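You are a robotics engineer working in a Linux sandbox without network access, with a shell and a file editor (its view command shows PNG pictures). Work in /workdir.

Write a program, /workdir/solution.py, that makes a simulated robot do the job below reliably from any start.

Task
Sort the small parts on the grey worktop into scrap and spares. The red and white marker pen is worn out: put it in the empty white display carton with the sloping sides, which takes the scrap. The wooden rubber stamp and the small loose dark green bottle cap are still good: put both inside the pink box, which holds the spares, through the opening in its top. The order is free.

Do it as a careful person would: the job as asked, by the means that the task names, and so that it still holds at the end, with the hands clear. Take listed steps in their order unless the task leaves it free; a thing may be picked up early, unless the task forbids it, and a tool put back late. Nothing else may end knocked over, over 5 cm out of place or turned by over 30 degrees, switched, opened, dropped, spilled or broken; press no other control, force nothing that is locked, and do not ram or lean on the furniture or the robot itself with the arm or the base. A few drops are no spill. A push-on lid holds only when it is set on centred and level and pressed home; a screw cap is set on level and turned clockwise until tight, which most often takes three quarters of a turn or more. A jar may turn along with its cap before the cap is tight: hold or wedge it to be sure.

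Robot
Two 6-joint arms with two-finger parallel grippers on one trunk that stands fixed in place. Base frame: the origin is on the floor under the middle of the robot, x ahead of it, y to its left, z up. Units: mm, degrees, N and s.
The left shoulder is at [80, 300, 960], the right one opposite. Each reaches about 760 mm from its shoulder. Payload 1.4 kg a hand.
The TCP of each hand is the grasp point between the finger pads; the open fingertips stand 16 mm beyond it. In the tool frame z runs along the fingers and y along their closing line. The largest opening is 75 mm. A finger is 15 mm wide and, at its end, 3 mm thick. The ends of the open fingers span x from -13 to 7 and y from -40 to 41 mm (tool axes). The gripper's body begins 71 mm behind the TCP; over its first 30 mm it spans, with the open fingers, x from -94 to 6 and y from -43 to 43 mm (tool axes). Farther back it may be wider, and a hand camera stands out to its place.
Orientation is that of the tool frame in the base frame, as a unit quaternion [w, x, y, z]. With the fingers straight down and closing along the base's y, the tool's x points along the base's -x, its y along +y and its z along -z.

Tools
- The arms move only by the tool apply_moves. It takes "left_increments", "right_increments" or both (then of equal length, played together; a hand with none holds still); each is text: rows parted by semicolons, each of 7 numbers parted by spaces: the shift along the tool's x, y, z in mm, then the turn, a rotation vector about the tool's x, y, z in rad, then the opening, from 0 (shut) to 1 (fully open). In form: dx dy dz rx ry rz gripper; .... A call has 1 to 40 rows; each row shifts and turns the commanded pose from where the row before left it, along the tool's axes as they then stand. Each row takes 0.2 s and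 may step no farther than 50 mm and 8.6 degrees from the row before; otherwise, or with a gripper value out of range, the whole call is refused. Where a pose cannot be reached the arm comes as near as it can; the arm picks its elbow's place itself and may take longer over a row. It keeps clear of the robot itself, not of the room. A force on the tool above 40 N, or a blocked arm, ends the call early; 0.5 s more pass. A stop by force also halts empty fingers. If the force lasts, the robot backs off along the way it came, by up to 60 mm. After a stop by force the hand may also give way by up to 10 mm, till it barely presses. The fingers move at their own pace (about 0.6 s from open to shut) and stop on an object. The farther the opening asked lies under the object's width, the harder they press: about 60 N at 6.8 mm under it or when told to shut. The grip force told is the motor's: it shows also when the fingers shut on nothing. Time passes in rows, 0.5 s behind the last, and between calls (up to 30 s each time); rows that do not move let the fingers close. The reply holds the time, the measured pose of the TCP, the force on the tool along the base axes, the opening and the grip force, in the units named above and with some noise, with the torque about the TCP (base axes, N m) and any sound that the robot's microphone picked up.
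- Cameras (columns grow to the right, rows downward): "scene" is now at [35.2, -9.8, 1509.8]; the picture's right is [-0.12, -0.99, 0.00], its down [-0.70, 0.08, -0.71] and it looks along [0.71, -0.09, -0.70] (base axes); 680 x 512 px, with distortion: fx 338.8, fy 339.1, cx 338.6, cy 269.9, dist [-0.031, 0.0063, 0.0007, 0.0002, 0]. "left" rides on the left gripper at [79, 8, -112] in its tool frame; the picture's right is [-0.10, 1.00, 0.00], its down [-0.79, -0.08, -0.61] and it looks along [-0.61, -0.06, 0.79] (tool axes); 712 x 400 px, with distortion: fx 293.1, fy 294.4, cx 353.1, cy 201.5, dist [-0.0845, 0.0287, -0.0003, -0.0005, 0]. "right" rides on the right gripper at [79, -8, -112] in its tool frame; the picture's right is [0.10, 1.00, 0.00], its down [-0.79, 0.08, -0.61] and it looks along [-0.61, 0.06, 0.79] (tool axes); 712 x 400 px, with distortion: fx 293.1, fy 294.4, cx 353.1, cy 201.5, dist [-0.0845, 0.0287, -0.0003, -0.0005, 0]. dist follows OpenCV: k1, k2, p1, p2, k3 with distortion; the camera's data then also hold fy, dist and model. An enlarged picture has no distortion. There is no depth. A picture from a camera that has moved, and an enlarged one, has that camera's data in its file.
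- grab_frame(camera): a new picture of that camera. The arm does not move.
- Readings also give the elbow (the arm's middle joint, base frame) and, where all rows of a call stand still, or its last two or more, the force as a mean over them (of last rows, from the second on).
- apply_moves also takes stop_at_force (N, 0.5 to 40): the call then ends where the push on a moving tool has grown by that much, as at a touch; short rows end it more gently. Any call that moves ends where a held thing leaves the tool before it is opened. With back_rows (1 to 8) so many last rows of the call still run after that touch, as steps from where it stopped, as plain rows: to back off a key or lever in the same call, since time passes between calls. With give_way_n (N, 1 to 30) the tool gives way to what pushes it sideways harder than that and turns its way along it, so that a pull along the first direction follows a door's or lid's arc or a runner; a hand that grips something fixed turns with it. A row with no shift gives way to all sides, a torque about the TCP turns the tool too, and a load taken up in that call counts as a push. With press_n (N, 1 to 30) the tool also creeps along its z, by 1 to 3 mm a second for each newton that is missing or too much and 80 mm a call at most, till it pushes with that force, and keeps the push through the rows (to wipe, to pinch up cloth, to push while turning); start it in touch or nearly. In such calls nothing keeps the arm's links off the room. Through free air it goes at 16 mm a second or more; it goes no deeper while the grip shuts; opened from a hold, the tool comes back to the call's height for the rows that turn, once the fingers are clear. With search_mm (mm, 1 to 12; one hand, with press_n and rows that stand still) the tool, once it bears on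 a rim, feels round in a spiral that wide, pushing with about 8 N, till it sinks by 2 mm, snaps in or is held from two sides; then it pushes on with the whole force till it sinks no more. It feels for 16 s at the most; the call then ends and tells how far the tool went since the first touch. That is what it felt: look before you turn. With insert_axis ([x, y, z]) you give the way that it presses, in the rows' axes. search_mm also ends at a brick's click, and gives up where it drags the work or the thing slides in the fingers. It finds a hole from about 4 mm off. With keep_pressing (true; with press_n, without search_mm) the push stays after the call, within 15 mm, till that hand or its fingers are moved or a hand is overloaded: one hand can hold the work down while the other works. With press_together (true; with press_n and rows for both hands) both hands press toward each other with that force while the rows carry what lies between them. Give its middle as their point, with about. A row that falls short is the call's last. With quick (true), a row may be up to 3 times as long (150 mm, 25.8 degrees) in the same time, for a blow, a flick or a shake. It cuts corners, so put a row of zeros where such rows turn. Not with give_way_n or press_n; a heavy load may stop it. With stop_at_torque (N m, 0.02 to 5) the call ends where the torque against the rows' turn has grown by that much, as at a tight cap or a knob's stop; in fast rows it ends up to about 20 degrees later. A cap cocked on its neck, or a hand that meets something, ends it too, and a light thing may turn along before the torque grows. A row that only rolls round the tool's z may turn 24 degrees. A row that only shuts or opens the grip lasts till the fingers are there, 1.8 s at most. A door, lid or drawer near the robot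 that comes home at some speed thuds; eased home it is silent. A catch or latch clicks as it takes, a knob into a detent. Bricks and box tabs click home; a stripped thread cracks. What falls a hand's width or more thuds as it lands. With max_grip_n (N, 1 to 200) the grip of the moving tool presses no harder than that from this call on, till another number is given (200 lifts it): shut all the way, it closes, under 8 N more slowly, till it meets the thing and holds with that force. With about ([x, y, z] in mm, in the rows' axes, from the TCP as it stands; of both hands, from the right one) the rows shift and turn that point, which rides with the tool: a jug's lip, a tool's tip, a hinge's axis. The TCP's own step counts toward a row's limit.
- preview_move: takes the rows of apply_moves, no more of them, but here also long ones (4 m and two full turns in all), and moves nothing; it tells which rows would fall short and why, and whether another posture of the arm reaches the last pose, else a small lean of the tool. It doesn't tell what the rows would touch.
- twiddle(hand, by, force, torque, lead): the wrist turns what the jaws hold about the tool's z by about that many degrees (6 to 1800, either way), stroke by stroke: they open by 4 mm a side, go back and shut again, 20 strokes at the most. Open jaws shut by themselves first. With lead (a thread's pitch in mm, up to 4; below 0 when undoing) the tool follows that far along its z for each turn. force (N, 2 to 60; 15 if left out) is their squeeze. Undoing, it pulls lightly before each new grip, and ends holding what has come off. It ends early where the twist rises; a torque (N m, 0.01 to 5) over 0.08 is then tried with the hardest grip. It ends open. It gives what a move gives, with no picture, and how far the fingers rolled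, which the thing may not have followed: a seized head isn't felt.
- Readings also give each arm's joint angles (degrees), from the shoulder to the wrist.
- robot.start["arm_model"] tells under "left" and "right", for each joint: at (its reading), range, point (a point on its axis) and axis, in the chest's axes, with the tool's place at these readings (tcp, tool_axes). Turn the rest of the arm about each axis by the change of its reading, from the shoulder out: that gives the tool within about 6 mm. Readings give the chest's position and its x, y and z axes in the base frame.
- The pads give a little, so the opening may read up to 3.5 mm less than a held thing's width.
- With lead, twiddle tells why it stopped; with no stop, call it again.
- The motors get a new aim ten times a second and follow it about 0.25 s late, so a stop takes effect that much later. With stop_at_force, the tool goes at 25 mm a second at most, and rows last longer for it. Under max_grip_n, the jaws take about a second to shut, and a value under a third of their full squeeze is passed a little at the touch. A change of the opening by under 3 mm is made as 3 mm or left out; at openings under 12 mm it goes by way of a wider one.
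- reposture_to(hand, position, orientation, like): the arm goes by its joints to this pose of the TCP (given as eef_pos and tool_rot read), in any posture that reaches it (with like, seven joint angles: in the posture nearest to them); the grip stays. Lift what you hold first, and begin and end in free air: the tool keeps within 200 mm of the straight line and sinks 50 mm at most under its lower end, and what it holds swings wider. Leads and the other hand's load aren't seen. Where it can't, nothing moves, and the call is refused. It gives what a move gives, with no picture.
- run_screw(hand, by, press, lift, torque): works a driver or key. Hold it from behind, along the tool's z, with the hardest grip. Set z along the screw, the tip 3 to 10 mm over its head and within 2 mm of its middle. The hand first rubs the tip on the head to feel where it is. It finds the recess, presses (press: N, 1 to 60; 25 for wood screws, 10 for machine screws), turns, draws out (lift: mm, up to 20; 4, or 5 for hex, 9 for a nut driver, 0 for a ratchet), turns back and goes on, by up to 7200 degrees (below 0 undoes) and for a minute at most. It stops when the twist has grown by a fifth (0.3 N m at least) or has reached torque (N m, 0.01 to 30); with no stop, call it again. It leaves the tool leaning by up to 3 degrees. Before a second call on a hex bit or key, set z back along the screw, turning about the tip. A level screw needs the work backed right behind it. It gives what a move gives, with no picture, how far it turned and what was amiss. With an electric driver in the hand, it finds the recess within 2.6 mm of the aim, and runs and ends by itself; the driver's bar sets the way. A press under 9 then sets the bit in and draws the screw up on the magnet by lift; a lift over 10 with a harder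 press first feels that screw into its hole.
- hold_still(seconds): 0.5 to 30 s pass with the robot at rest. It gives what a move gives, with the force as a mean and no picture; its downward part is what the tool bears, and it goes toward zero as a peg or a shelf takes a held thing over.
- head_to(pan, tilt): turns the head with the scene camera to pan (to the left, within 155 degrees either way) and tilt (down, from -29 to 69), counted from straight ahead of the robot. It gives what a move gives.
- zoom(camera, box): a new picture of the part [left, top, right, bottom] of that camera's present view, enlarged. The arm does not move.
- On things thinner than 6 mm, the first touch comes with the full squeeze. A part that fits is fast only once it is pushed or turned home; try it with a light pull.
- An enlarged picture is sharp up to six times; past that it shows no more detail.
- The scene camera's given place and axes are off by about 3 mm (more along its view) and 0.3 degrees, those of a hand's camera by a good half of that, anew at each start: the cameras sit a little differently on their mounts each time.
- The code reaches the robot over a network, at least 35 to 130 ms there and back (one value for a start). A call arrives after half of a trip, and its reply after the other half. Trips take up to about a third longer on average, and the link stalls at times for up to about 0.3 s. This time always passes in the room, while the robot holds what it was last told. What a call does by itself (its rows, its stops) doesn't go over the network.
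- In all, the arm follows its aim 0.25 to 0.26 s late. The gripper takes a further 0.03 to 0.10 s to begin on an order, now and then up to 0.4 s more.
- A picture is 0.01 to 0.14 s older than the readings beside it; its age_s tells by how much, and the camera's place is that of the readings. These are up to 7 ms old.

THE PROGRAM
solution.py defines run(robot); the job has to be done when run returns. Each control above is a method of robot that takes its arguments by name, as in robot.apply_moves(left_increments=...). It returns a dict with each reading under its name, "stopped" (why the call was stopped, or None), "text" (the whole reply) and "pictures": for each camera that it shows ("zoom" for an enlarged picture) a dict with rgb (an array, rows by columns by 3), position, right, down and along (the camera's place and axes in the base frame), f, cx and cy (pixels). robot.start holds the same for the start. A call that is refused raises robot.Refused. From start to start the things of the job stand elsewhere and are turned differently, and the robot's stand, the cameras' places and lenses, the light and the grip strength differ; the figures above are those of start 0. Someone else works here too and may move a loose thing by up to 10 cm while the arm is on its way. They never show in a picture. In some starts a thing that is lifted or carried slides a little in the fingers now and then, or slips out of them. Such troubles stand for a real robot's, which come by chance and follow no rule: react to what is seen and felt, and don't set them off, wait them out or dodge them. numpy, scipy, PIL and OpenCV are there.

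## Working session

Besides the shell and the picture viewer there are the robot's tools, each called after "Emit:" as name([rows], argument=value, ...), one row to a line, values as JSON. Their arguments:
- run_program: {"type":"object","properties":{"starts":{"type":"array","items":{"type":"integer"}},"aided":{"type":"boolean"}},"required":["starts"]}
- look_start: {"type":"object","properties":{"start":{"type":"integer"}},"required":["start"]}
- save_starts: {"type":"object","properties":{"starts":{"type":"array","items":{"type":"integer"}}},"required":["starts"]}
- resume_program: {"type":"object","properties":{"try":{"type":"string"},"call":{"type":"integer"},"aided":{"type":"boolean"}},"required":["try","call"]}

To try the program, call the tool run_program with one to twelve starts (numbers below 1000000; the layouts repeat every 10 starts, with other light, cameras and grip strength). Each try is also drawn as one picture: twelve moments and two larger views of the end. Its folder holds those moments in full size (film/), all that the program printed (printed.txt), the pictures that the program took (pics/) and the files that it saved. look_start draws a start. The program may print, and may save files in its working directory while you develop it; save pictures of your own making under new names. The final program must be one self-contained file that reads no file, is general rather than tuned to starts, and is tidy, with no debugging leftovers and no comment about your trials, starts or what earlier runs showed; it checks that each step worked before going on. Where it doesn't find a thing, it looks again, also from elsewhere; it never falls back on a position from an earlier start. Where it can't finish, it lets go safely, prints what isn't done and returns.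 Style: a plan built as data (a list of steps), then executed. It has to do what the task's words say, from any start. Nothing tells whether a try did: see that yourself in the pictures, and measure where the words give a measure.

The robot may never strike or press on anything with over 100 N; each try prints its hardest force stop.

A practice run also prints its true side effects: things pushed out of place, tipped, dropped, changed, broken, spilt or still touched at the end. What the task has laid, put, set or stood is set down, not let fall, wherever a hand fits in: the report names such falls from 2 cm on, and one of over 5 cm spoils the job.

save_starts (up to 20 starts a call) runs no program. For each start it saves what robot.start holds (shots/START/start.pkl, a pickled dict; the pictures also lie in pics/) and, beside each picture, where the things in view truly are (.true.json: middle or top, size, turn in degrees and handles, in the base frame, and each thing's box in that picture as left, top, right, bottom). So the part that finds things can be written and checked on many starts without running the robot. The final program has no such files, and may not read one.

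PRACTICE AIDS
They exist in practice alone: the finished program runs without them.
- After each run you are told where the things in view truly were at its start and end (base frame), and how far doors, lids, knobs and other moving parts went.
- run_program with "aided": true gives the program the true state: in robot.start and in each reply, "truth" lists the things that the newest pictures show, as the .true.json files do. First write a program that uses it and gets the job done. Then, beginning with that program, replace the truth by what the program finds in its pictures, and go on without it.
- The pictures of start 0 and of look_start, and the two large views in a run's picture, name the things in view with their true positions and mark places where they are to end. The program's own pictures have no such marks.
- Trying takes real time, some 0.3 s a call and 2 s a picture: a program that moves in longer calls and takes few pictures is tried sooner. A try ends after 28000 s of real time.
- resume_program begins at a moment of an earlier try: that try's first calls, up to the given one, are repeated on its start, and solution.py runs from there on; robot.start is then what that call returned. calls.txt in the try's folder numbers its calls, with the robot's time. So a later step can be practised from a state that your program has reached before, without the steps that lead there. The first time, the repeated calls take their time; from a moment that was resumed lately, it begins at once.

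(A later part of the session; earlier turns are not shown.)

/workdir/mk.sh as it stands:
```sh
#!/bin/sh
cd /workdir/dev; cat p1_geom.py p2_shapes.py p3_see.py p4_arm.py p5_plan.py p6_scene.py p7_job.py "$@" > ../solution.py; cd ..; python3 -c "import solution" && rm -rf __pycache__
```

```bash
cd /workdir && ./mk.sh && awk 'length>120' solution.py | wc -l && md5sum solution.py && python3 -m pyflakes solution.py 2>/dev/null; sed -n 1,600p solution.py
```

```text
0
60cd232ed11d6b85acd7c27f8dd99eca  solution.py
"""Sorts the small parts: the marker pen into the white carton, the stamp and the cap into the pink box.

The things are found by fitting their shapes to the head camera's pictures. A planner makes a list of
steps, each of which takes one thing and sets it down. While a step is carried out, the hand's camera
tells where the hand truly is and whether the things are still in their places. When a check fails,
the worktop is looked over again and a new plan is made.

Units are mm, degrees and N. Poses are 4 x 4 matrices, often in stacks.
"""
import itertools
from dataclasses import dataclass, field

import cv2
import numpy as np
from scipy.spatial import ConvexHull
from scipy.spatial.transform import Rotation

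TOP = 870.0                                    # height of the worktop
WORK_AREA = ((340.0, 830.0), (-470.0, 400.0))  # the x and y range in which things are looked for
UP = np.array([0.0, 0.0, 1.0])


# ---------------------------------------------------------------- poses

def turn(axis, degrees):
    angle = np.radians(np.asarray(degrees, float))
    i, j = {"x": (1, 2), "y": (2, 0), "z": (0, 1)}[axis]
    pose = np.tile(np.eye(4), angle.shape + (1, 1))
    pose[..., i, i] = pose[..., j, j] = np.cos(angle)
    pose[..., j, i], pose[..., i, j] = np.sin(angle), -np.sin(angle)
    return pose


def shift(x=0.0, y=0.0, z=0.0):
    offset = np.stack(np.broadcast_arrays(x, y, z), -1)
    pose = np.tile(np.eye(4), offset.shape[:-1] + (1, 1))
    pose[..., :3, 3] = offset
    return pose


def nudge(pivot, step):
    """The motion by step = (shift in mm, rotation vector in degrees) about a point."""
    step = np.asarray(step, float)
    pose = np.tile(np.eye(4), step.shape[:-1] + (1, 1))
    pose[..., :3, :3] = Rotation.from_rotvec(step[..., 3:], degrees=True).as_matrix()
    pose[..., :3, 3] = pivot + step[..., :3] - pose[..., :3, :3] @ pivot
    return pose


def difference(start, end):
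    """The step for nudge that takes one pose to another."""
    rotation = Rotation.from_matrix(end[:3, :3] @ start[:3, :3].T)
    return np.r_[end[:3, 3] - start[:3, 3], rotation.as_rotvec(degrees=True)]


def invert(pose):
    return np.linalg.inv(pose)


def carry(pose, points):
    return points @ np.swapaxes(pose[..., :3, :3], -1, -2) + pose[..., None, :3, 3]


def unit(vectors):
    return vectors / np.maximum(np.linalg.norm(vectors, axis=-1, keepdims=True), 1e-9)


def grid(*ranges):
    return [axis.ravel() for axis in np.meshgrid(*ranges, indexing="ij")]


def ramp(value, low, high):
    return np.clip((value - low) / (high - low), 0.0, 1.0)


# ---------------------------------------------------------------- shapes

class Solid:
    """A convex piece of a thing."""

    def __init__(self, points):
        hull = ConvexHull(np.asarray(points, float))
        self.points = hull.points[hull.vertices]
        self.triangles, self.normals = hull.points[hull.simplices], hull.equations[:, :3]
        self.planes = np.unique(hull.equations.round(4), axis=0)

    def gap(self, points):
        """Distance from the surface, negative inside; never more than the true distance."""
        return (points @ self.planes[:, :3].T + self.planes[:, 3]).max(-1)

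    def hides(self, eye, points, grow=0.0):
        start = self.planes[:, :3] @ eye + self.planes[:, 3] - grow
        end = points @ self.planes[:, :3].T + self.planes[:, 3] - grow
        with np.errstate(divide="ignore", invalid="ignore"):
            crossing = start / (start - end)
        enter = np.where(start > 0, np.where(end > 0, 2.0, crossing), 0.0).max(1)
        leave = np.where((start <= 0) & (end > 0), crossing, 1.0).min(1)
        return enter < leave

    def surface(self, spacing):
        """Evenly strewn points of the surface, with their normals."""
        a, b, c = np.swapaxes(self.triangles, 0, 1)
        total = np.cumsum(np.linalg.norm(np.cross(b - a, c - a), axis=1) / 2)
        count = np.arange(int(total[-1] / spacing ** 2) + 1) + 0.5
        face = np.searchsorted(total, count / len(count) * total[-1])
        u, v = np.sqrt(count * 0.7549 % 1)[:, None], (count * 0.5698 % 1)[:, None]
        return a[face] + u * (b[face] - a[face] + v * (c[face] - b[face])), self.normals[face]

    def outline(self, eye):
        """The closed line along which the piece is seen edge-on."""
        rays = self.points - eye
        ahead = unit(rays.mean(0))
        across = np.linalg.svd(ahead[None])[2][1:]
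        flat = 1000 * (rays @ across.T) / np.maximum(rays @ ahead, 1.0)[:, None]
        ring = cv2.convexHull(flat.astype(np.float32), returnPoints=False)[:, 0]
        return self.points[np.r_[ring, ring[0]]]


def block(x, y, z):
    return Solid(list(itertools.product(x, y, z)))


def turned(profile, axis="z"):
    """A round piece from its (place along the axis, radius) pairs."""
    angles = np.arange(24) * np.pi / 12
    points = np.array([(r * np.cos(a), r * np.sin(a), h) for h, r in profile for a in angles])
    return Solid(points if axis == "z" else points[:, [2, 0, 1]])


def along(lines, spacing):
    """Evenly spaced points on polylines, with the lines' directions there."""
    points, directions = [], []
    for line in map(np.asarray, lines):
        steps = np.diff(line, axis=0)
        ends = np.cumsum(np.linalg.norm(steps, axis=1))
        count = max(int(ends[-1] / spacing), 1)
        places = (np.arange(count) + 0.5) * ends[-1] / count
        part = np.searchsorted(ends, places)
        directions.append(unit(steps[part]))
        points.append(line[part + 1] - directions[-1] * (ends[part] - places)[:, None])
    return np.vstack(points), np.vstack(directions)


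PINK, RED, WOOD, GREEN, KHAKI, WHITE = range(6)
UNKNOWN = -1


@dataclass(eq=False)
class Shape:
    """What a thing looks like. Its frame is in the middle of its foot."""
    name: str
    solids: list
    paint: object            # the colour at given points with given normals
    colour: int              # the colour that sets it off from the worktop
    grain: float             # spacing of the points that are compared with a picture
    rests: list              # the ways it can lie, each with the turn after which it looks the same
    lines: list = None       # its sharp edges; round things are known by their outline

    def __post_init__(self):
        points, normals = map(np.vstack, zip(*(solid.surface(self.grain) for solid in self.solids)))
        colours = self.paint(points, normals)
        keep = (colours != UNKNOWN) & (self.gap(points + 0.5 * normals) > 0)
        self.spots, self.normals, self.colours = points[keep], normals[keep], colours[keep]
        self.corners = np.vstack([solid.points for solid in self.solids])
        self.skin, self.hull = (np.vstack([self.corners] + [solid.surface(spacing)[0] for solid in self.solids])
                                for spacing in (1.3, 5.0))
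        self.middle = (self.corners.min(0) + self.corners.max(0)) / 2
        self.radius = np.linalg.norm(self.corners - self.middle, axis=1).max()
        self.rests = [(self.settled(pose), period) for pose, period in self.rests]

    def gap(self, points):
        return np.min([solid.gap(points) for solid in self.solids], axis=0)

    def hides(self, eye, points, grow=0.0):
        return np.any([solid.hides(eye, points, grow) for solid in self.solids], axis=0)

    def settled(self, pose):
        """The turned shape, put with its middle over the origin and its lowest point at height 0."""
        x, y, _ = carry(pose, self.middle[None])[0]
        return shift(-x, -y, -carry(pose, self.corners)[:, 2].min()) @ pose

    def edges(self, eye, spacing):
        """The points of its edges that are seen from eye, with the edges' directions."""
        if self.lines:
            points, directions = along(self.lines, spacing)
            seen = ~self.hides(eye, points, -0.3)
            return points[seen], directions[seen]
        found = []
        for solid in self.solids:
            points, directions = along([solid.outline(eye)], spacing)
            seen = np.ones(len(points), bool)
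            for other in self.solids:
                if other is not solid:
                    seen &= ~other.hides(eye, eye + 1.5 * (points - eye), 0.3)
            found.append((points[seen], directions[seen]))
        return tuple(map(np.vstack, zip(*found)))


def rectangle(x, y, z):
    return [(-x, -y, z), (x, -y, z), (x, y, z), (-x, y, z), (-x, -y, z)]


SLOT = (-7.3, 48.1)  # the opening in the top of the pink box, along the box's x


def pink_box():
    length, width, wall, top, card = 73, 59.8, 52, 54.1, 1.2  # length and width are counted from the middle
    flaps = [(-length, SLOT[0]), (SLOT[1], length)]
    solids = [block(flap, (-width, width), (top - card, top)) for flap in flaps]
    solids += [block((-length, length), (side * width, side * (width - card)), (0, wall)) for side in (-1, 1)]
    solids += [block((side * length, side * (length - card)), (-width, width), (0, wall)) for side in (-1, 1)]
    solids += [block((-length, length), (-width, width), (0, 4))]
    lines = [np.add(rectangle((far - near) / 2, width, top), ((far + near) / 2, 0, 0)) for near, far in flaps]
    lines += [rectangle(length, width, 0)]
    lines += [[(x, y, 0), (x, y, wall)] for x in (-length, length) for y in (-width, width)]
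    lines += [[(x, y, wall) for x in SLOT] for y in (-width, width)]

    def paint(points, normals):
        label = (points[:, 0] < -38) & (points[:, 2] > wall)
        printed_side = points[:, 1] < 0.5 - width
        return np.where(label, UNKNOWN, np.where(printed_side, RED, PINK))

    return Shape("pink box", solids, paint, PINK, 14, [(np.eye(4), 360)], lines)


def white_carton():
    width, length, card, floor, lip = 61, 91, 2.7, 2.5, 13.8  # width and length are counted from the middle
    rim = [(-length, lip), (-61, 20), (56, 91), (length, 93)]  # y and z along the top of a sloping side
    solids = [block((-width, width), (-length, length), (0, floor)),
              block((-width, width), (-length, card - length), (0, lip)),
              block((-width, width), (length - card, length), (0, 88)),
              block((-58, 20), (length - card, length), (88, 94))]
    lines = [rectangle(width, length, 0), [(-width, -length, lip), (width, -length, lip)],
             [(card - width, length - card, floor), (width - card, length - card, floor)]]
    for outer, inner in ((-width, card - width), (width, width - card)):
        for piece in (rim[:2], rim[1:]):
            side = piece + [(piece[0][0], 0), (piece[-1][0], 0)]
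            solids.append(Solid([(x, y, z) for x in (outer, inner) for y, z in side]))
        lines += [[(x, y, z) for y, z in rim] for x in (outer, inner)]
        lines += [[(outer, y, 0), (outer, y, z)] for y, z in (rim[0], rim[-1])]
        lines += [[(inner, y, floor) for y in (card - length, length - card)]]

    def paint(points, normals):
        lining = ((points[:, :2] * normals[:, :2]).sum(1) < -40) & (points[:, 1] > -70)
        upward = (normals[:, 2] > 0.5) & (points[:, 2] > 2)
        return np.where(lining, KHAKI, np.where(upward, UNKNOWN, WHITE))

    return Shape("white carton", solids, paint, KHAKI, 14, [(np.eye(4), 360)], lines)


def rubber_stamp():
    length, width, height, bevel = 30.7, 14.8, 17.1, 2.15  # of its block; length and width from the middle
    corner = [(bevel, bevel, 0), (bevel, bevel, height)]
    corner += [(x, y, z) for x, y in ((0, bevel), (bevel, 0)) for z in (4, height - bevel)]
    base = Solid([(i * (length - x), j * (width - y), z) for i in (-1, 1) for j in (-1, 1) for x, y, z in corner])
    foot, waist, neck = (height, 9.8), (34, 7), (44.6, 10.6)
    knob = [(60.5 + 17.5 * np.sin(angle), 16 * np.cos(angle)) for angle in np.radians([-20, 0, 18, 36, 54, 72, 86])]
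    solids = [base, turned([foot, waist]), turned([waist, neck]), turned([neck] + knob)]

    def paint(points, normals):
        label = (points[:, 2] < height - 2) & (normals[:, 2] < 0.5) & (np.abs(normals[:, 0]) < 0.5)
        return np.where(label, UNKNOWN, WOOD)

    rests = [(np.eye(4), 180), (turn("x", 88), 360), (turn("y", 90), 360), (turn("y", 110), 360)]
    return Shape("rubber stamp", solids, paint, WOOD, 5, rests)


def bottle_cap():
    def paint(points, normals):
        return np.full(len(points), GREEN)

    solids = [turned([(0, 12), (26.6, 12), (28, 10.6)])]
    return Shape("bottle cap", solids, paint, GREEN, 4, [(np.eye(4), 1), (turn("y", 90), 180)])


def marker_pen():
    def paint(points, normals):
        x = points[:, 0]
        return np.where((x > 22) | (x < -61), RED, np.where((x < 16) & (x > -57), WHITE, UNKNOWN))

    solids = [turned([(-67.5, 7.4), (-66.5, 8.4), (19.5, 8.4)], "x"), turned([(19.5, 9), (63.5, 9), (67.5, 7)], "x")]
    return Shape("marker pen", solids, paint, RED, 5, [(np.eye(4), 360)])


BOX, CARTON, STAMP, CAP, PEN = SHAPES = pink_box(), white_carton(), rubber_stamp(), bottle_cap(), marker_pen()


# ---------------------------------------------------------------- the hand, in the tool frame

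# A finger's cross-sections: their z, the x of the finger's back, and its thickness.
FINGER = [(16, -8, 3), (0, -17, 6), (-20, -33, 11), (-40, -56, 18), (-60, -94, 27), (-75, -94, 27)]
PALM = [block((-94, 6), (-43, 43), (-60, -101))]


def fingers(width):
    """The pieces of both fingers at that opening."""
    return [Solid([(x, side * (width / 2 + y), z) for z, back, thick in FINGER[k:k + 3]
                   for x in (back, 7) for y in (0, thick)]) for side in (-1, 1) for k in (0, 2, 3)]


# ---------------------------------------------------------------- pictures

def band(value, low, high, soft):
    return ramp(value, low - soft, low + soft) * ramp(value, high + soft, high - soft)


def sample(image, pixels):
    """The image at the given pixels (..., 2), interpolated; 0 outside it."""
    flat = pixels.reshape(-1, 2).astype(np.float32)
    padded = np.zeros((-(-max(len(flat), 1) // 512) * 512, 2), np.float32)
    padded[:len(flat)] = np.clip(flat, -9, 9999)
    values = cv2.remap(image, padded.reshape(-1, 512, 2), None, cv2.INTER_LINEAR)
    return values.reshape((-1,) + image.shape[2:])[:len(flat)].reshape(pixels.shape[:-1] + image.shape[2:])


class View:
    """A picture without distortion, with its camera's pose and its colours sorted into classes."""

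    def __init__(self, picture, grey=None):
        self.focal = np.array([picture["f"], picture.get("fy", picture["f"])])
        self.centre = np.array([picture["cx"], picture["cy"]])
        rgb = picture["rgb"]
        if "dist" in picture:
            matrix = np.vstack([np.c_[np.diag(self.focal), self.centre], UP])
            rgb = cv2.undistort(rgb, matrix, np.asarray(picture["dist"], float))
        self.rgb = rgb = rgb.astype(np.float32)
        self.leave_out(np.pad(np.zeros(np.subtract(rgb.shape[:2], 2), np.uint8), 1, constant_values=1))
        axes = np.column_stack([picture[key] for key in ("right", "down", "along")])
< truncated lines 331-334 >
...lasses = self.colour_classes()
        mix = np.array([[0.33, 0.34, 0.33], [1.2, -1.2, 0.0], [0.0, -1.2, 1.2]], np.float32)
        self.tones = cv2.GaussianBlur(rgb * (80 / self.grey).astype(np.float32), (0, 0), 0.8) @ mix.T

    def leave_out(self, hidden):
        self.hidden, self.blurs = hidden, {}
        self.margin = cv2.distanceTransform(1 - hidden, cv2.DIST_L2, 3)

    def cover(self, solids, pose):
        """Leaves out the part of the picture that these pieces fill."""
        for solid in solids:
            pixels = np.clip(self.project(carry(pose, solid.points)), -9999, 9999).astype(np.int32)
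            cv2.fillConvexPoly(self.hidden, cv2.convexHull(pixels), 1)
        self.leave_out(self.hidden)

    def project(self, points, pose=None):
        local = carry(invert(self.pose if pose is None else pose), points)
        return self.centre + self.focal * local[..., :2] / np.maximum(local[..., 2:], 1.0)

    def shows(self, pixels, border=2):
        return sample(self.margin, pixels) > border

    def worktop_grey(self):
        """The worktop's colour here: the light and the camera's cast are judged by it."""
        x, y = grid(np.arange(430, 850, 7.0), np.arange(-350, 250, 7.0))
        pixels = self.project(np.c_[x, y, np.full(len(x), TOP)])
        colours = sample(cv2.blur(self.rgb, (5, 5)), pixels[self.shows(pixels)])
        if len(colours) < 200:
            colours = self.rgb[::5, ::5].reshape(-1, 3)
        logs = np.log(colours + 6)
        plain = (np.abs(logs[:, 0] - logs[:, 1] + 0.1) < 0.2) & (np.abs(logs[:, 2] - logs[:, 1] - 0.2) < 0.25)
        logs = logs[plain] if plain.sum() > 50 else logs
        logs = logs[logs.mean(1) >= np.percentile(logs.mean(1), 30)]
        return np.exp(np.median(logs - logs[:, 1:2], axis=0) + np.median(logs[:, 1]))

    def colour_classes(self):
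        logs = np.log((cv2.GaussianBlur(self.rgb, (0, 0), 1.0) + 6) / self.grey)
        red, blue, light = logs[..., 0] - logs[..., 1], logs[..., 2] - logs[..., 1], logs.mean(2)
        hue, depth = np.degrees(np.arctan2(blue, red)), np.hypot(red, blue)
        maps = {PINK: band(hue, 10, 50, 4) * ramp(depth, 0.3, 0.45),
                RED: band(hue, -28, 10, 4) * ramp(depth, 0.3, 0.45),
                WOOD: band(hue, -71, -30, 5) * ramp(depth, 0.2, 0.32),
                GREEN: band(hue, -165, -95, 7) * ramp(depth, 0.1, 0.22) * ramp(light, 0.1, -0.2),
                KHAKI: band(hue, -105, -50, 10) * band(depth, 0.09, 0.5, 0.04) * ramp(light, 0.3, 0.0),
                WHITE: ramp(light, -0.1, 0.35) * ramp(depth, 0.32, 0.2)}
        return [maps[colour].astype(np.float32) for colour in sorted(maps)]

    def blurred(self, sigma):
        """The colour classes and the edge tensor (xx, xy, yy), as seen with that much blur."""
        if sigma not in self.blurs:
            tones = cv2.GaussianBlur(self.tones, (0, 0), 0.8)
            dx, dy = (cv2.Sobel(tones, cv2.CV_32F, i, 1 - i) / 8 for i in (1, 0))
            tensor = np.dstack([(a * b).sum(2) for a, b in ((dx, dx), (dx, dy), (dy, dy))])
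            power = tensor[..., :1] + tensor[..., 2:]
            shown = (self.margin > 2).astype(np.float32)
            tensor *= shown[..., None] / (power + 6 * np.median(power) + 4)
            self.blurs[sigma] = ([shown * cv2.GaussianBlur(image, (0, 0), sigma) for image in self.classes],
                                 shown[..., None] * cv2.GaussianBlur(tensor, (0, 0), sigma) * (1 + sigma / 4))
        return self.blurs[sigma]


def screens_of(things, but):
    return [(shape.solids, pose) for shape, pose in things.items() if shape is not but]


class Marks:
    """The points of a thing that a camera at eye would see: coloured spots, edges, and a halo round it."""

    def __init__(self, shape, pose, eye, screens=(), spacing=None):
        own_eye = carry(invert(pose), eye[None])[0]
        self.colour = shape.colour
        facing = (unit(own_eye - shape.spots) * shape.normals).sum(1) > 0.25
        spots, colours = shape.spots[facing], shape.colours[facing]
        seen = ~shape.hides(own_eye, spots, -0.3)
        edges, directions = shape.edges(own_eye, spacing or shape.grain)
        side = unit(np.cross(directions, edges - own_eye)) * max(shape.grain / 2, 4)
        halo = np.vstack([edges + side, edges - side])
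        halo = halo[~shape.hides(own_eye, own_eye + 2 * (halo - own_eye), 2.0)]
        spots, colours = carry(pose, spots[seen]), colours[seen]
        edges, directions, halo = carry(pose, edges), directions @ pose[:3, :3].T, carry(pose, halo)
        self.whole = len(edges)
        open_to = [self.unscreened(points, eye, screens) for points in (spots, edges, halo)]
        self.spots, self.colours = spots[open_to[0]], colours[open_to[0]]
        self.edges, self.directions, self.halo = edges[open_to[1]], directions[open_to[1]], halo[open_to[2]]

    @staticmethod
    def unscreened(points, eye, screens):
        seen = np.ones(len(points), bool)
        for solids, pose in screens:
            local = carry(invert(pose), np.vstack([eye, points]))
            for solid in solids:
                seen &= ~solid.hides(local[0], local[1:], 1.0)
        return seen

    def normals(self, view, camera):
        step = view.project(self.edges + self.directions, camera) - view.project(self.edges, camera)
        return unit(step)[:, ::-1] * (1, -1)

    def colour_match(self, view, cameras, sigma):
        """How well the colours agree, up to 1, for each pose of the camera."""
        classes = view.blurred(sigma)[0]
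        pixels = view.project(self.spots, cameras)
        shares = []
        for colour in np.unique(self.colours):
            own = pixels[:, self.colours == colour]
            shares.append((sample(classes[colour], own).sum(1), view.shows(own).sum(1)))
        hits, counts = np.moveaxis(np.array(shares, float).reshape(-1, 2, len(cameras)), 1, 0)
        weights = np.sqrt(counts)
        inside = (hits / np.maximum(weights, 1)).sum(0) / np.maximum(weights.sum(0), 3)
        pixels = view.project(self.halo, cameras)
        return inside - sample(classes[self.colour], pixels).sum(1) / np.maximum(view.shows(pixels).sum(1), 5)

    def tint(self, view, camera):
        """The share of the spots that should have the thing's own colour and do; 1 if hardly any are in view."""
        pixels = view.project(self.spots[self.colours == self.colour], camera)
        pixels = pixels[view.shows(pixels)]
        return sample(view.classes[self.colour], pixels).mean() if len(pixels) >= 3 else 1.0

    def edge_match(self, view, cameras, sigma):
        """How well the edges agree, up to about 1, for each pose of the camera."""
        x, y = self.normals(view, cameras[len(cameras) // 2]).T
        pixels = view.project(self.edges, cameras)
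        tensor = sample(view.blurred(sigma)[1], pixels)
        across = (tensor * np.c_[x * x, 2 * x * y, y * y]).sum(-1)
        agreeing = 1.5 * across - 0.5 * (tensor[..., 0] + tensor[..., 2])
        return agreeing.sum(1) / np.maximum(view.shows(pixels).sum(1), 10)

    def match(self, view, cameras, sigma):
        return self.colour_match(view, cameras, sigma) + self.edge_match(view, cameras, sigma)

    def measure(self, view, camera, reach):
        """Finds the picture's edge next to each edge point: pixel, normal and weight."""
        pixels, normals = view.project(self.edges, camera), self.normals(view, camera)
        offsets = np.arange(-reach - 1.5, reach + 1.6, 0.5)
        places = pixels[:, None] + offsets[:, None] * normals[:, None]
        profile = np.mean([sample(view.tones, places + k * normals[:, None, ::-1] * (1, -1))
                           for k in (-1.5, 0, 1.5)], axis=0)
        slope = np.linalg.norm(profile[:, 2:] - profile[:, :-2], axis=2)
        before, here, after = slope[:, :-2], slope[:, 1:-1], slope[:, 2:]
        offsets = offsets[2:-2]
        merit = np.sqrt(here) * (here >= before) * (here > after) * np.exp(-0.5 * (offsets / (0.7 * reach)) ** 2)
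        best = np.arange(len(pixels)), merit.argmax(1)
        bend = np.minimum(before[best] - 2 * here[best] + after[best], -1e-6)
        offset = offsets[best[1]] + 0.25 * np.clip((before[best] - after[best]) / bend, -1, 1)
        weight = ramp(here[best], 1.2, 4.0) * (merit[best] > 0) * view.shows(pixels, reach + 3)
        return pixels + offset[:, None] * normals, normals, weight


@dataclass(eq=False)
class Freedom:
    """How far a pose may be changed to fit a picture: spreads for the six numbers of a nudge."""
    pose: np.ndarray
    spread: tuple
    pivot: np.ndarray = None
    step: np.ndarray = field(default_factory=lambda: np.zeros(6))

    def fitted(self, change=0.0):
        return nudge(self.pose[:3, 3] if self.pivot is None else self.pivot, self.step + change) @ self.pose


FIXED = (1e-4,) * 6


def on_level(slide, swing, height=1e-4):
    return slide, slide, height, 1e-4, 1e-4, swing


def fit_edges(view, camera, things, screens=(), reaches=(8, 5, 3, 2, 2)):
    """Moves the camera and the things (shape: Freedom) till their edges lie on the picture's.

    Gives, for each thing, the share of its edge points in view that were met, and their number."""
    freedoms = [camera] + list(things.values())
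    probes = np.vstack([np.zeros(6), 0.01 * np.eye(6)])
    prior = np.concatenate([freedom.spread for freedom in freedoms]) ** -2.0
    support = {}
    for reach in reaches:
        found = []
        for shape, freedom in things.items():
            others = [(other.solids, f.fitted()) for other, f in things.items() if other is not shape]
            marks = Marks(shape, freedom.fitted(), camera.fitted()[:3, 3], list(screens) + others, shape.grain / 3)
            in_view = view.shows(view.project(marks.edges, camera.fitted()), reach + 3).sum()
            found.append((carry(invert(freedom.fitted()), marks.edges), in_view,
                          *marks.measure(view, camera.fitted(), reach)))
        for _ in range(4):
            steps = np.concatenate([freedom.step for freedom in freedoms])
            matrix, vector = np.diag(prior), -prior * steps
            for k, ((shape, freedom), (points, in_view, pixels, normals, weight)) in enumerate(
                    zip(things.items(), found), 1):
                seen = np.concatenate([view.project(carry(freedom.fitted(), points), camera.fitted(probes)),
                                       view.project(carry(freedom.fitted(probes[1:]), points), camera.fitted())])
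                misses = ((seen - pixels) * normals).sum(-1)
                slopes = (misses[1:] - misses[0]) / 0.01
                trust = weight * np.maximum(1 - (misses[0] / (0.9 * reach)) ** 2, 0) ** 2 / reach ** 2
                columns = np.r_[0:6, 6 * k:6 * k + 6]
                matrix[np.ix_(columns, columns)] += (slopes * trust) @ slopes.T
                vector[columns] -= slopes @ (trust * misses[0])
                support[shape] = (weight * (np.abs(misses[0]) < 1.2)).sum() / max(in_view, 1), in_view
            for freedom, change in zip(freedoms, np.linalg.solve(matrix, vector).reshape(-1, 6)):
                freedom.step = freedom.step + change
    return support


def search(view, shape, rests, area, level, screens):
    """The likeliest poses of a thing that rests at the given height, as (match, pose), best first."""
    pitch, tile = shape.grain * 0.7 + 1, 110.0
    offsets = shift(*grid(*[np.arange(-tile / 2, tile / 2, pitch)] * 2))
    sigma = 2.0 if shape.grain < 10 else 4.0
    found = []
    for x, y in zip(*grid(*(np.arange(low + tile / 2, high + tile / 2, tile) for low, high in area))):
        around = np.c_[tuple(grid(*(c + np.arange(-70, 70, 4.0) for c in (x, y)), [level + shape.middle[2]]))]
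        if sample(view.classes[shape.colour], view.project(around)).sum() < 4:
            continue
        for rest, period in rests:
            for yaw in np.arange(0, period, 12):
                pose = shift(x, y, level) @ turn("z", yaw) @ rest
                marks = Marks(shape, pose, view.pose[:3, 3], screens, 1.5 * shape.grain)
                match = marks.match(view, invert(offsets) @ view.pose, sigma)
                found.append((match.max(), offsets[match.argmax()] @ pose))
    best = []
    for match, pose in sorted(found, key=lambda entry: -entry[0]):
        steps = [np.abs(difference(pose, other)) for _, other in best]
        if len(best) < 4 and all(step[:3].max() > 20 or step[3:].max() > 20 for step in steps):
            best.append((match, pose))
    return best


def settle(view, shape, pose, screens):
    """Fits a resting thing to a picture, starting near it. Gives how well it fits, up to 2, and its pose."""
    pivot = carry(pose, shape.middle[None])[0]
    scale = view.focal[0] / np.linalg.norm(pivot - view.pose[:3, 3])
    x, y, yaw = grid(np.arange(-6, 7, 2.0), np.arange(-6, 7, 2.0), np.arange(-9, 10, 3.0))
    motions = nudge(pivot, np.c_[x, y, 0 * x, 0 * x, 0 * x, yaw])
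    match = Marks(shape, pose, view.pose[:3, 3], screens).match(view, invert(motions) @ view.pose, round(1 + scale))
    freedom = Freedom(motions[match.argmax()] @ pose, on_level(10, 10), pivot)
    reaches = (6, 4, 3, 2, 2) if scale > 1 else (4, 2, 2)
    share, count = fit_edges(view, Freedom(view.pose, FIXED), {shape: freedom}, screens, reaches)[shape]
    marks = Marks(shape, freedom.fitted(), view.pose[:3, 3], screens)
    quality = share * min(count / 25, 1) + marks.colour_match(view, view.pose[None], 1)[0]
    return quality * ramp(marks.tint(view, view.pose), 0.0, 0.25), freedom.fitted()


def align(view, camera, things, rng, screens=()):
    """Brings a camera whose pose is only roughly known close enough for fit_edges."""
    spread = np.array(camera.spread, float)
    scatter = np.diag(spread ** 2) * 1.5
    for sigma, rounds in ((8, 4), (4, 3), (2, 3)):
        pose = camera.fitted()
        marks = [Marks(shape, place, pose[:3, 3], [*screens, *screens_of(things, shape)])
                 for shape, place in things.items()]
        for _ in range(rounds):
            changes = rng.multivariate_normal(np.zeros(6), scatter, 400)
            changes[200] = 0
            cameras = camera.fitted(changes)
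            merit = -0.02 * (((camera.step + changes) / spread) ** 2).sum(1)
            for mark in marks:
                in_view = view.shows(view.project(mark.edges, pose)).sum() / max(mark.whole, 1)
                if in_view > 0.15:
                    merit += min(2 * in_view, 1) * mark.match(view, cameras, sigma)
            best = changes[np.argsort(-merit)[:25]]
            camera.step = camera.step + best.mean(0)
            scatter = 0.25 * scatter + 1.1 * np.cov(best.T)


# ---------------------------------------------------------------- the arms

UPPER_ARM, FOREARM, WRIST = 264.0, np.array([245.0, 60.0]), 73.9
WRIST_TO_TCP = np.array([44.0, 0.0, 166.4])
JOINT_LOW = np.array([-120.0, -85.0, 2.0, -87.0, -72.0, -117.0])
JOINT_HIGH = np.array([120.0, 115.0, 170.0, 87.0, 72.0, 117.0])
```

```bash
cd /workdir && cat dev/p4_arm.py dev/p7_job.py
```

```text
# ---------------------------------------------------------------- the arms

UPPER_ARM, FOREARM, WRIST = 264.0, np.array([245.0, 60.0]), 73.9
WRIST_TO_TCP = np.array([44.0, 0.0, 166.4])
JOINT_LOW = np.array([-120.0, -85.0, 2.0, -87.0, -72.0, -117.0])
JOINT_HIGH = np.array([120.0, 115.0, 170.0, 87.0, 72.0, 117.0])
STICKING = np.array([0.12, 0.45, 0.3, 0.3, 0.15, 0.15])  # how far a moving joint trails its aim, at the least
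WIDEST = 75.0
MOST_ROWS = 40


def pointing(heading, tilt):
    """The tool with level jaws and its fingers tilted from straight down towards the heading."""
    return turn("z", heading) @ turn("y", 180.0 - np.asarray(tilt))


class Arm:
    """One arm. Its poses are those of the room as the cameras see it, not those of its readings."""

    def __init__(self, robot, side):
        self.robot, self.side = robot, side
        start = robot.start
        axes = start["arm_model"][side]["point"]
        self.base = np.add(start["chest position"], (axes[0][0], axes[0][1], axes[1][2]))
        self.note(start)
        self.aim, self.opening = self.read, WIDEST
        self.mount = invert(self.read) @ View(start["pictures"][side]).pose  # the camera in the tool frame
        self.offset, self.twist = np.zeros(3), np.eye(4)                     # from the readings to the room
        self.doubt = 40       # mm by which a part of the hand may be elsewhere than thought
        self.grey = None      # the worktop's colour as the hand's camera sees it
        self.holding = None   # the held thing
        self.grip = None      # the pose of the tool in that thing's frame
        self.origin = None    # the pose from which that thing was taken
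        self.mishaps = []     # poses of the tool in which the present step has gone wrong
        x, y, _ = self.base
        outward = np.sign(y)
        self.parked = shift(x + 160, y + 90 * outward, TOP + 150) @ pointing(30 * outward, 10)
        self.lookouts = [shift(x + 350, y - 180 * outward, TOP + 170) @ pointing(-10 * outward, 5),
                         shift(x + 470, y - 60 * outward, TOP + 150) @ pointing(-55 * outward, 5)]

    def note(self, reply):
        self.read = shift(*reply[self.side + "_eef_pos"])
        self.read[:3, :3] = Rotation.from_quat(np.roll(reply[self.side + "_tool_rot"], -1)).as_matrix()
        self.width = reply[self.side + "_width"]

    @property
    def pose(self):
        return self.seen(self.read)

    def seen(self, read):
        return shift(*self.offset) @ read @ self.twist

    def as_read(self, pose):
        read = (pose.reshape(-1, 4) @ self.twist.T).reshape(pose.shape)
        read[..., :3, 3] -= self.offset
        return read

    def correct(self, true):
        """Takes in where the hand truly is."""
        self.offset, self.twist = true[:3, 3] - self.read[:3, 3], np.eye(4)
        self.twist[:3, :3] = self.read[:3, :3].T @ true[:3, :3]

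    def forward(self, joints):
        swing, shoulder, elbow, pitch, yaw, roll = np.moveaxis(joints, -1, 0)
        return self.seen(shift(*self.base) @ turn("z", swing) @ shift(20) @ turn("y", shoulder)
                         @ shift(z=UPPER_ARM) @ turn("y", elbow - 90) @ shift(FOREARM[0], 0, FOREARM[1])
                         @ turn("y", pitch) @ shift(WRIST) @ turn("z", yaw) @ turn("x", roll) @ turn("y", 90)
                         @ shift(*WRIST_TO_TCP))

    def inverse(self, pose):
        """The joint angles for poses, and the room that is left to the nearest limit, in degrees."""
        x, y, z, place = np.moveaxis(self.as_read(pose)[..., :3, :], (-1, -2), (0, 1))
        wrist = [place[i] - WRIST_TO_TCP[0] * x[i] - WRIST_TO_TCP[2] * z[i] - self.base[i] for i in range(3)]
        out = np.hypot(wrist[0], wrist[1])
        cos, sin = wrist[0] / out, wrist[1] / out
        pitch = np.arctan2(-z[2], cos * z[0] + sin * z[1])
        yaw = np.arcsin(np.clip(cos * z[1] - sin * z[0], -1, 1))
        roll = np.arctan2(cos * x[1] - sin * x[0], cos * y[1] - sin * y[0])
        out, high = out - 20 - WRIST * np.cos(pitch), wrist[2] + WRIST * np.sin(pitch)
        span, forearm = np.hypot(out, high), np.hypot(*FOREARM)
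        bend = np.arccos(np.clip((span ** 2 - UPPER_ARM ** 2 - forearm ** 2) / (2 * UPPER_ARM * forearm), -1, 1))
        shoulder = np.arctan2(out, high) - np.arctan2(forearm * np.sin(bend), UPPER_ARM + forearm * np.cos(bend))
        elbow = bend + np.arctan2(FOREARM[1], FOREARM[0])
        joints = np.degrees(np.stack([np.arctan2(sin, cos), shoulder, elbow,
                                      pitch + np.pi / 2 - shoulder - elbow, yaw, roll], -1))
        room = np.minimum(joints - JOINT_LOW, JOINT_HIGH - joints).min(-1)
        return joints, np.minimum(room, (UPPER_ARM + forearm - span) / 2 - 1)

    def within_reach(self, pose):
        """The pose, leaned outward and drawn back as little as it takes for the arm to get there."""
        lean, back = grid(np.arange(0, 61, 2.0), np.arange(0, 151, 6.0))
        out = unit(np.r_[pose[:2, 3] - self.base[:2], 0])
        poses = nudge(pose[:3, 3], np.c_[np.outer(-back, out), np.outer(lean, np.cross(out, UP))]) @ pose
        return poses[(lean + back + 40 * np.maximum(3 - self.inverse(poses)[1], 0)).argmin()]

    def climb(self, pose, rise):
        """The way from a pose straight up, as nearly as the arm can go it."""
        return [self.within_reach(shift(z=z) @ pose) for z in np.linspace(0, rise, int(rise / 15) + 2)]

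    def swing(self, start, end):
        """The way between two poses along which all joints turn evenly."""
        return self.forward(np.linspace(self.inverse(start)[0], self.inverse(end)[0], 20))

    def send(self, aims, **options):
        """Plays the commanded poses as rows. Gives the reason if the robot stopped."""
        for first in range(0, len(aims), MOST_ROWS):
            chain = [self.aim, *aims[first:first + MOST_ROWS]]
            steps = [difference(np.eye(4), invert(before) @ after) for before, after in zip(chain, chain[1:])]
            rows = [(*step[:3], *np.radians(step[3:]), self.opening / WIDEST) for step in steps]
            text = ";".join(" ".join(f"{value:.5f}" for value in row) for row in rows)
            reply = self.robot.apply_moves(**{self.side + "_increments": text}, **options)
            self.note(reply)
            self.aim = self.read if reply["stopped"] else chain[-1]
            if reply["stopped"]:
                return reply["stopped"]
        lag = np.abs(difference(self.read, self.aim))
        if lag[:3].max() > 20 or lag[3:].max() > 5:  # out of reach: the robot goes on from where it got to
            self.aim = self.read
        return None

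    def follow(self, path, pace=24.0, **options):
        """Goes through the poses at that many mm a row, starting and ending gently.

        It goes more slowly where the tool turns, and where the soft joints of the arm must turn far."""
        aims = np.concatenate([self.aim[None], self.as_read(np.array(path))])
        steps = np.array([difference(before, after) for before, after in zip(aims, aims[1:])])
        bends = np.abs(np.diff(self.inverse(self.seen(aims))[0][:, :3], axis=0)).max(1)
        lengths = 1e-6 + np.max([np.linalg.norm(steps[:, :3], axis=1),
                                 4 * np.linalg.norm(steps[:, 3:], axis=1), 9 * bends], axis=0)
        ends = np.cumsum(lengths)
        count = int(ends[-1] / pace) + 1
        strides = np.minimum(np.minimum(np.arange(1, count + 3), np.arange(count + 2, 0, -1)), 3.0)
        places = np.minimum(np.cumsum(strides) / strides.sum() * ends[-1], ends[-1])
        rows = [nudge(aims[k, :3, 3], steps[k] * (1 - (ends[k] - place) / lengths[k])) @ aims[k]
                for place, k in zip(places, np.searchsorted(ends, places))]
        return self.send(rows + rows[-1:] * 2, **options)

    def inch(self, pose, **options):
        """A short move that makes up for the joints' sag and friction."""
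        now, aimed, wanted = self.inverse(np.array([self.pose, self.seen(self.aim), pose]))[0]
        way = np.sign(wanted - now) * (np.abs(wanted - now) > 0.2)
        lag = np.where((aimed - now) * way < STICKING * np.abs(way), STICKING * way, aimed - now)
        return self.follow([self.forward(wanted + lag)], pace=8, **options)

    def rest(self):
        """Lets the soft links catch up with the motors."""
        self.note(self.robot.hold_still(seconds=0.8))

    def set_jaws(self, opening, **options):
        self.opening = opening
        self.send([self.aim] * (2 if opening else 6), **options)


# ---------------------------------------------------------------- doing it

TALLEST = CARTON.corners[:, 2].max()
MOST_PLANS = 20
MOST_SETBACKS = 8  # with one thing, before it is given up
MOST_PUTS = 3      # tries with one grip, before the thing is set down to be taken anew


class Trouble(Exception):
    """A step has not worked; the plan has to be made anew."""


class Job:
    def __init__(self, robot):
        self.arms = {side: Arm(robot, side) for side in ("left", "right")}
        self.scene, self.ground = Scene(robot), Ground()
        self.things = self.scene.things
        self.queried = set()  # things beside the present step that have been looked for again
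        self.puts = 0         # tries at setting down the thing that is held
        self.setbacks = dict.fromkeys(PARTS, 0)

    def planner(self, holder=None):
        return Planner(list(self.arms.values()), self.things, self.ground, holder)

    # ---- moving

    @staticmethod
    def body(arm):
        """Points on the hand and its load, in the tool frame."""
        load = [carry(invert(arm.grip), arm.holding.hull)] if arm.holding else []
        return np.vstack([*hand_points(arm.opening), *load])

    def need(self, arm, terrain, poses, margin):
        """How far each pose must rise for the hand and its load to keep the margin."""
        return terrain.lifts(poses, self.body(arm), [(margin, margin)])[0]

    @staticmethod
    def heed(arm, stopped):
        if stopped:
            raise Trouble(f"the {arm.side} arm was stopped: {stopped}")

    def travel(self, arm, goal, above):
        """Rises, crosses over the things and at least that high over the worktop, and comes down to the goal."""
        terrain, start = self.planner().terrain(), arm.pose
        lowest = max(start[2, 3], goal[2, 3])
        for height in np.arange(lowest, max(lowest + 1, TOP + 250), 10.0):
            up, down = (arm.climb(pose, height - pose[2, 3]) for pose in (start, goal))
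            across = arm.swing(up[-1], down[-1])
            if (carry(across, self.body(arm))[..., 2].min() > TOP + above + arm.doubt * (above > 0)
                    and self.need(arm, terrain, across, arm.doubt + 4).max() < 4):
                break
        for leg in (up, across, down[::-1]):
            if np.abs(difference(leg[0], leg[-1])).max() > 0.5:
                self.heed(arm, arm.follow(leg[1:]))

    def park(self, arm):
        if np.abs(difference(arm.pose, arm.parked)).max() > 25:
            self.travel(arm, arm.parked, 0 if arm.holding else TALLEST)

    def hover(self, arm, goal, margin, above=0.0):
        """The lowest pose over the goal that keeps the margin from the things, and from a level above the worktop."""
        rise = max(self.need(arm, self.planner().terrain(), goal, margin)[0],
                   TOP + above + margin - carry(goal, self.body(arm))[:, 2].min(), 25)
        return arm.within_reach(shift(z=rise) @ goal)

    def viewpoint(self, arm, goal, middle, above):
        """A pose above and behind the goal from which the hand's camera sees that point well."""
        back = -unit((goal @ arm.mount)[:3, 2] * (1, 1, 0))
        options = []
        for distance in np.arange(20, 181, 20):
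            pose = self.hover(arm, shift(*back * distance) @ goal, arm.doubt, above)
            _, down, ahead = carry(invert(pose @ arm.mount), middle[None])[0]
            options.append((max(abs(down) / ahead, 0.38) + distance / 5000, pose))
        return min(options, key=lambda option: option[0])[1]

    def creep(self, arm, goal):
        """Goes over the goal and straight down to it, in short moves that each make up for the last one's miss."""
        height = arm.pose[2, 3] - goal[2, 3]
        stages = [(rise, 1.2) for rise in np.linspace(height, 0, int(abs(height) / 14) + 2)]
        stages += [(0, tolerance) for tolerance in (1.5, 2, 2.5, 3, 4, 4)]
        for rise, tolerance in stages:
            pose = arm.within_reach(shift(z=rise) @ goal) if rise > 14 else shift(z=rise) @ goal
            if np.abs(difference(arm.pose, pose)).max() > tolerance and arm.inch(pose, stop_at_force=22):
                break
        miss = difference(arm.pose, goal)
        if np.hypot(*miss[:2]) > 5 or abs(miss[2]) > 9:
            raise Trouble(f"the {arm.side} hand does not get to its goal")

    # ---- checking

    @staticmethod
    def feel(arm):
        """Rests the arm, and tells whether the thing that it held has slipped out."""
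        arm.rest()
        slipped = arm.holding and arm.width < PARTS[arm.holding].width / 2
        if slipped:
            print(f"the {arm.holding.name} has slipped out")
            arm.holding = None
        return slipped

    def check(self, arm, target, spread):
        """Makes sure that the load is still held, and that the target and what is near the hand are in place."""
        if self.feel(arm):
            raise Trouble(f"the {arm.side} hand is empty")
        _, met, gone = self.scene.look(arm, target, spread)
        if target in gone or (target and target not in met and spread is not CLOSE):
            raise Trouble(f"the {target.name} is not where it was")
        for shape in gone - self.queried if spread is not CLOSE else ():
            near = np.linalg.norm(self.things[shape][:2, 3] - arm.pose[:2, 3]) < shape.radius + 200
            if near and not is_home(shape, self.things):
                self.queried.add(shape)
                raise Trouble(f"the {shape.name} may have been moved")

    def missing(self):
        held = [arm.holding for arm in self.arms.values()]
        return [shape for shape in SHAPES if shape not in self.things and shape not in held]

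    def take_stock(self):
        """Clears the view and finds all things that are not in a hand; with the hands' cameras if need be."""
        for arm in self.arms.values():
            self.feel(arm)
            self.park(arm)
        self.scene.survey([shape for shape in SHAPES if shape in self.things or shape in self.missing()])
        self.ground.extend(self.things)
        for arm in self.arms.values():
            for lookout in arm.lookouts:
                if self.missing() and not arm.holding:
                    self.travel(arm, self.hover(arm, lookout, arm.doubt), TALLEST)
                    arm.rest()
                    self.scene.scout(arm, self.missing())
                    self.ground.extend(self.things)
            self.park(arm)

    # ---- the steps

    def sight(self, arm, goal, target):
        """Goes to where the hand's camera has the goal before it, and finds where the hand truly is.

        A container may have been moved, so the hand stays over its rim until it has seen it."""
        middle = self.things[target][:3, 3] if target else goal[:3, 3]
        rim = target.corners[:, 2].max() if target in FLOORS else 0
        self.travel(arm, self.viewpoint(arm, goal, middle, rim), rim if arm.holding else TALLEST)
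        self.check(arm, target, WIDE if arm.doubt > 20 else NEAR)
        arm.doubt = 20

    def hover_over(self, arm, goal, target):
        self.travel(arm, self.hover(arm, goal, 14), 0)
        self.check(arm, target, NEAR)

    def lower(self, arm, goal, target):
        """Brings the hand down to goal(), which follows the target as the hand's camera sees it."""
        pose = goal()
        if arm.pose[2, 3] - pose[2, 3] > 18:
            self.creep(arm, shift(z=14) @ pose)
            self.check(arm, target, CLOSE)
            pose = goal()
        self.creep(arm, pose)
        self.check(arm, target, CLOSE)

    def renew(self, arm, step):
        renewed = self.planner().renew(arm, step)
        if renewed is None:
            raise Trouble(f"the {arm.side} hand cannot take the {step.shape.name}")
        return renewed

    def take(self, arm, step):
        shape, part = step.shape, PARTS[step.shape]
        arm.set_jaws(part.open_to_take)
        step = self.renew(arm, step)
        self.sight(arm, self.things[shape] @ step.grasp, shape)
        step = self.renew(arm, step)
        self.hover_over(arm, self.things[shape] @ step.grasp, shape)
        self.lower(arm, lambda: self.things[shape] @ step.grasp, shape)
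        arm.set_jaws(0, max_grip_n=part.squeeze)
        if not part.width - 7 < arm.width < part.width + 4:
            arm.set_jaws(part.open_to_take)
            raise Trouble(f"the {shape.name} was not caught")
        arm.holding, arm.origin, self.puts = shape, self.things.pop(shape), 0
        grip = invert(arm.origin) @ arm.pose
        arm.grip = grip @ shift(y=(invert(grip) @ step.grasp)[1, 3])  # the jaws draw the thing to their middle

    def put(self, arm, step):
        def goal(steady):
            pose = self.planner().release(arm, step, steady)
            if pose is None:
                raise Trouble(f"the {arm.side} hand cannot set the {step.shape.name} down there")
            return pose

        self.puts += 1
        self.sight(arm, goal(0), step.container)
        self.hover_over(arm, goal(0.03), step.container)
        self.lower(arm, lambda: goal(0.4), step.container)
        self.let_go(arm, step.container)

    def let_go(self, arm, container):
        """Opens the jaws a little, and draws the fingers straight up in short moves."""
        shape, arm.holding, way_out = arm.holding, None, arm.climb(arm.pose, 45)
        self.things[shape] = come_to_rest(shape, arm.pose @ invert(arm.grip), container)
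        arm.set_jaws(PARTS[shape].open_to_leave)
        for pose in way_out[1:]:
            self.heed(arm, arm.inch(pose))

    def confirm(self, step):
        """Makes sure that the thing is where it was put, and that the rest of the plan still holds."""
        expected = dict(self.things)
        self.take_stock()
        if step.container and not is_home(step.shape, self.things):
            raise Trouble(f"the {step.shape.name} is not in the {step.container.name}")
        for shape, pose in expected.items():
            if not is_home(shape, self.things) and not lies_at(shape, pose, self.things):
                raise Trouble(f"the {shape.name} is not where it was")

    def carry_out(self, step):
        arm = self.arms[step.side]
        try:
            if not arm.holding:
                self.take(arm, step)
            self.put(arm, step)
            arm.mishaps.clear()
            self.queried.clear()
            self.confirm(step)
        except Trouble:
            arm.mishaps.append(arm.pose)
            self.setbacks[step.shape] += 1
            raise

    # ---- the whole job

    def undone(self):
        return [shape for shape in PARTS if not is_home(shape, self.things)]

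    def make_plan(self):
        """The list of steps that is called for now."""
        holder = next((arm for arm in self.arms.values() if arm.holding), None)
        planner = self.planner(holder)
        shapes = [shape for shape in self.undone()
                  if {shape, PARTS[shape].home} <= planner.things.keys() and self.setbacks[shape] < MOST_SETBACKS]
        if holder is None:
            return planner.plan(shapes)
        plan = planner.plan(shapes) if holder.holding in shapes and self.puts < MOST_PUTS else []
        return plan or [step for step in [planner.set_aside()] if step]

    def withdraw(self, arm):
        """Sets down what the hand still holds, and takes the hand away."""
        if arm.holding and not self.feel(arm):
            step = self.planner(arm).set_aside()
            goal = (step.goal if step else arm.origin) @ arm.grip
            self.travel(arm, self.hover(arm, goal, 14), 0)
            arm.follow([goal], pace=8, stop_at_force=15)
            self.let_go(arm, None)
        self.park(arm)


def run(robot):
    job = Job(robot)
    for _ in range(MOST_PLANS):
        try:
            job.take_stock()
            plan = job.make_plan()
            for step in plan:
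                job.carry_out(step)
            if not plan or not job.undone():
                break
        except (Trouble, robot.Refused) as trouble:
            print(f"Planning anew: {trouble}")
    for arm in job.arms.values():
        try:
            job.withdraw(arm)
        except (Trouble, robot.Refused) as trouble:
            print(f"Not done: the {arm.side} hand is not clear: {trouble}")
    for shape in job.undone():
        print(f"Not done: the {shape.name} is not seen in the {PARTS[shape].home.name}")
```

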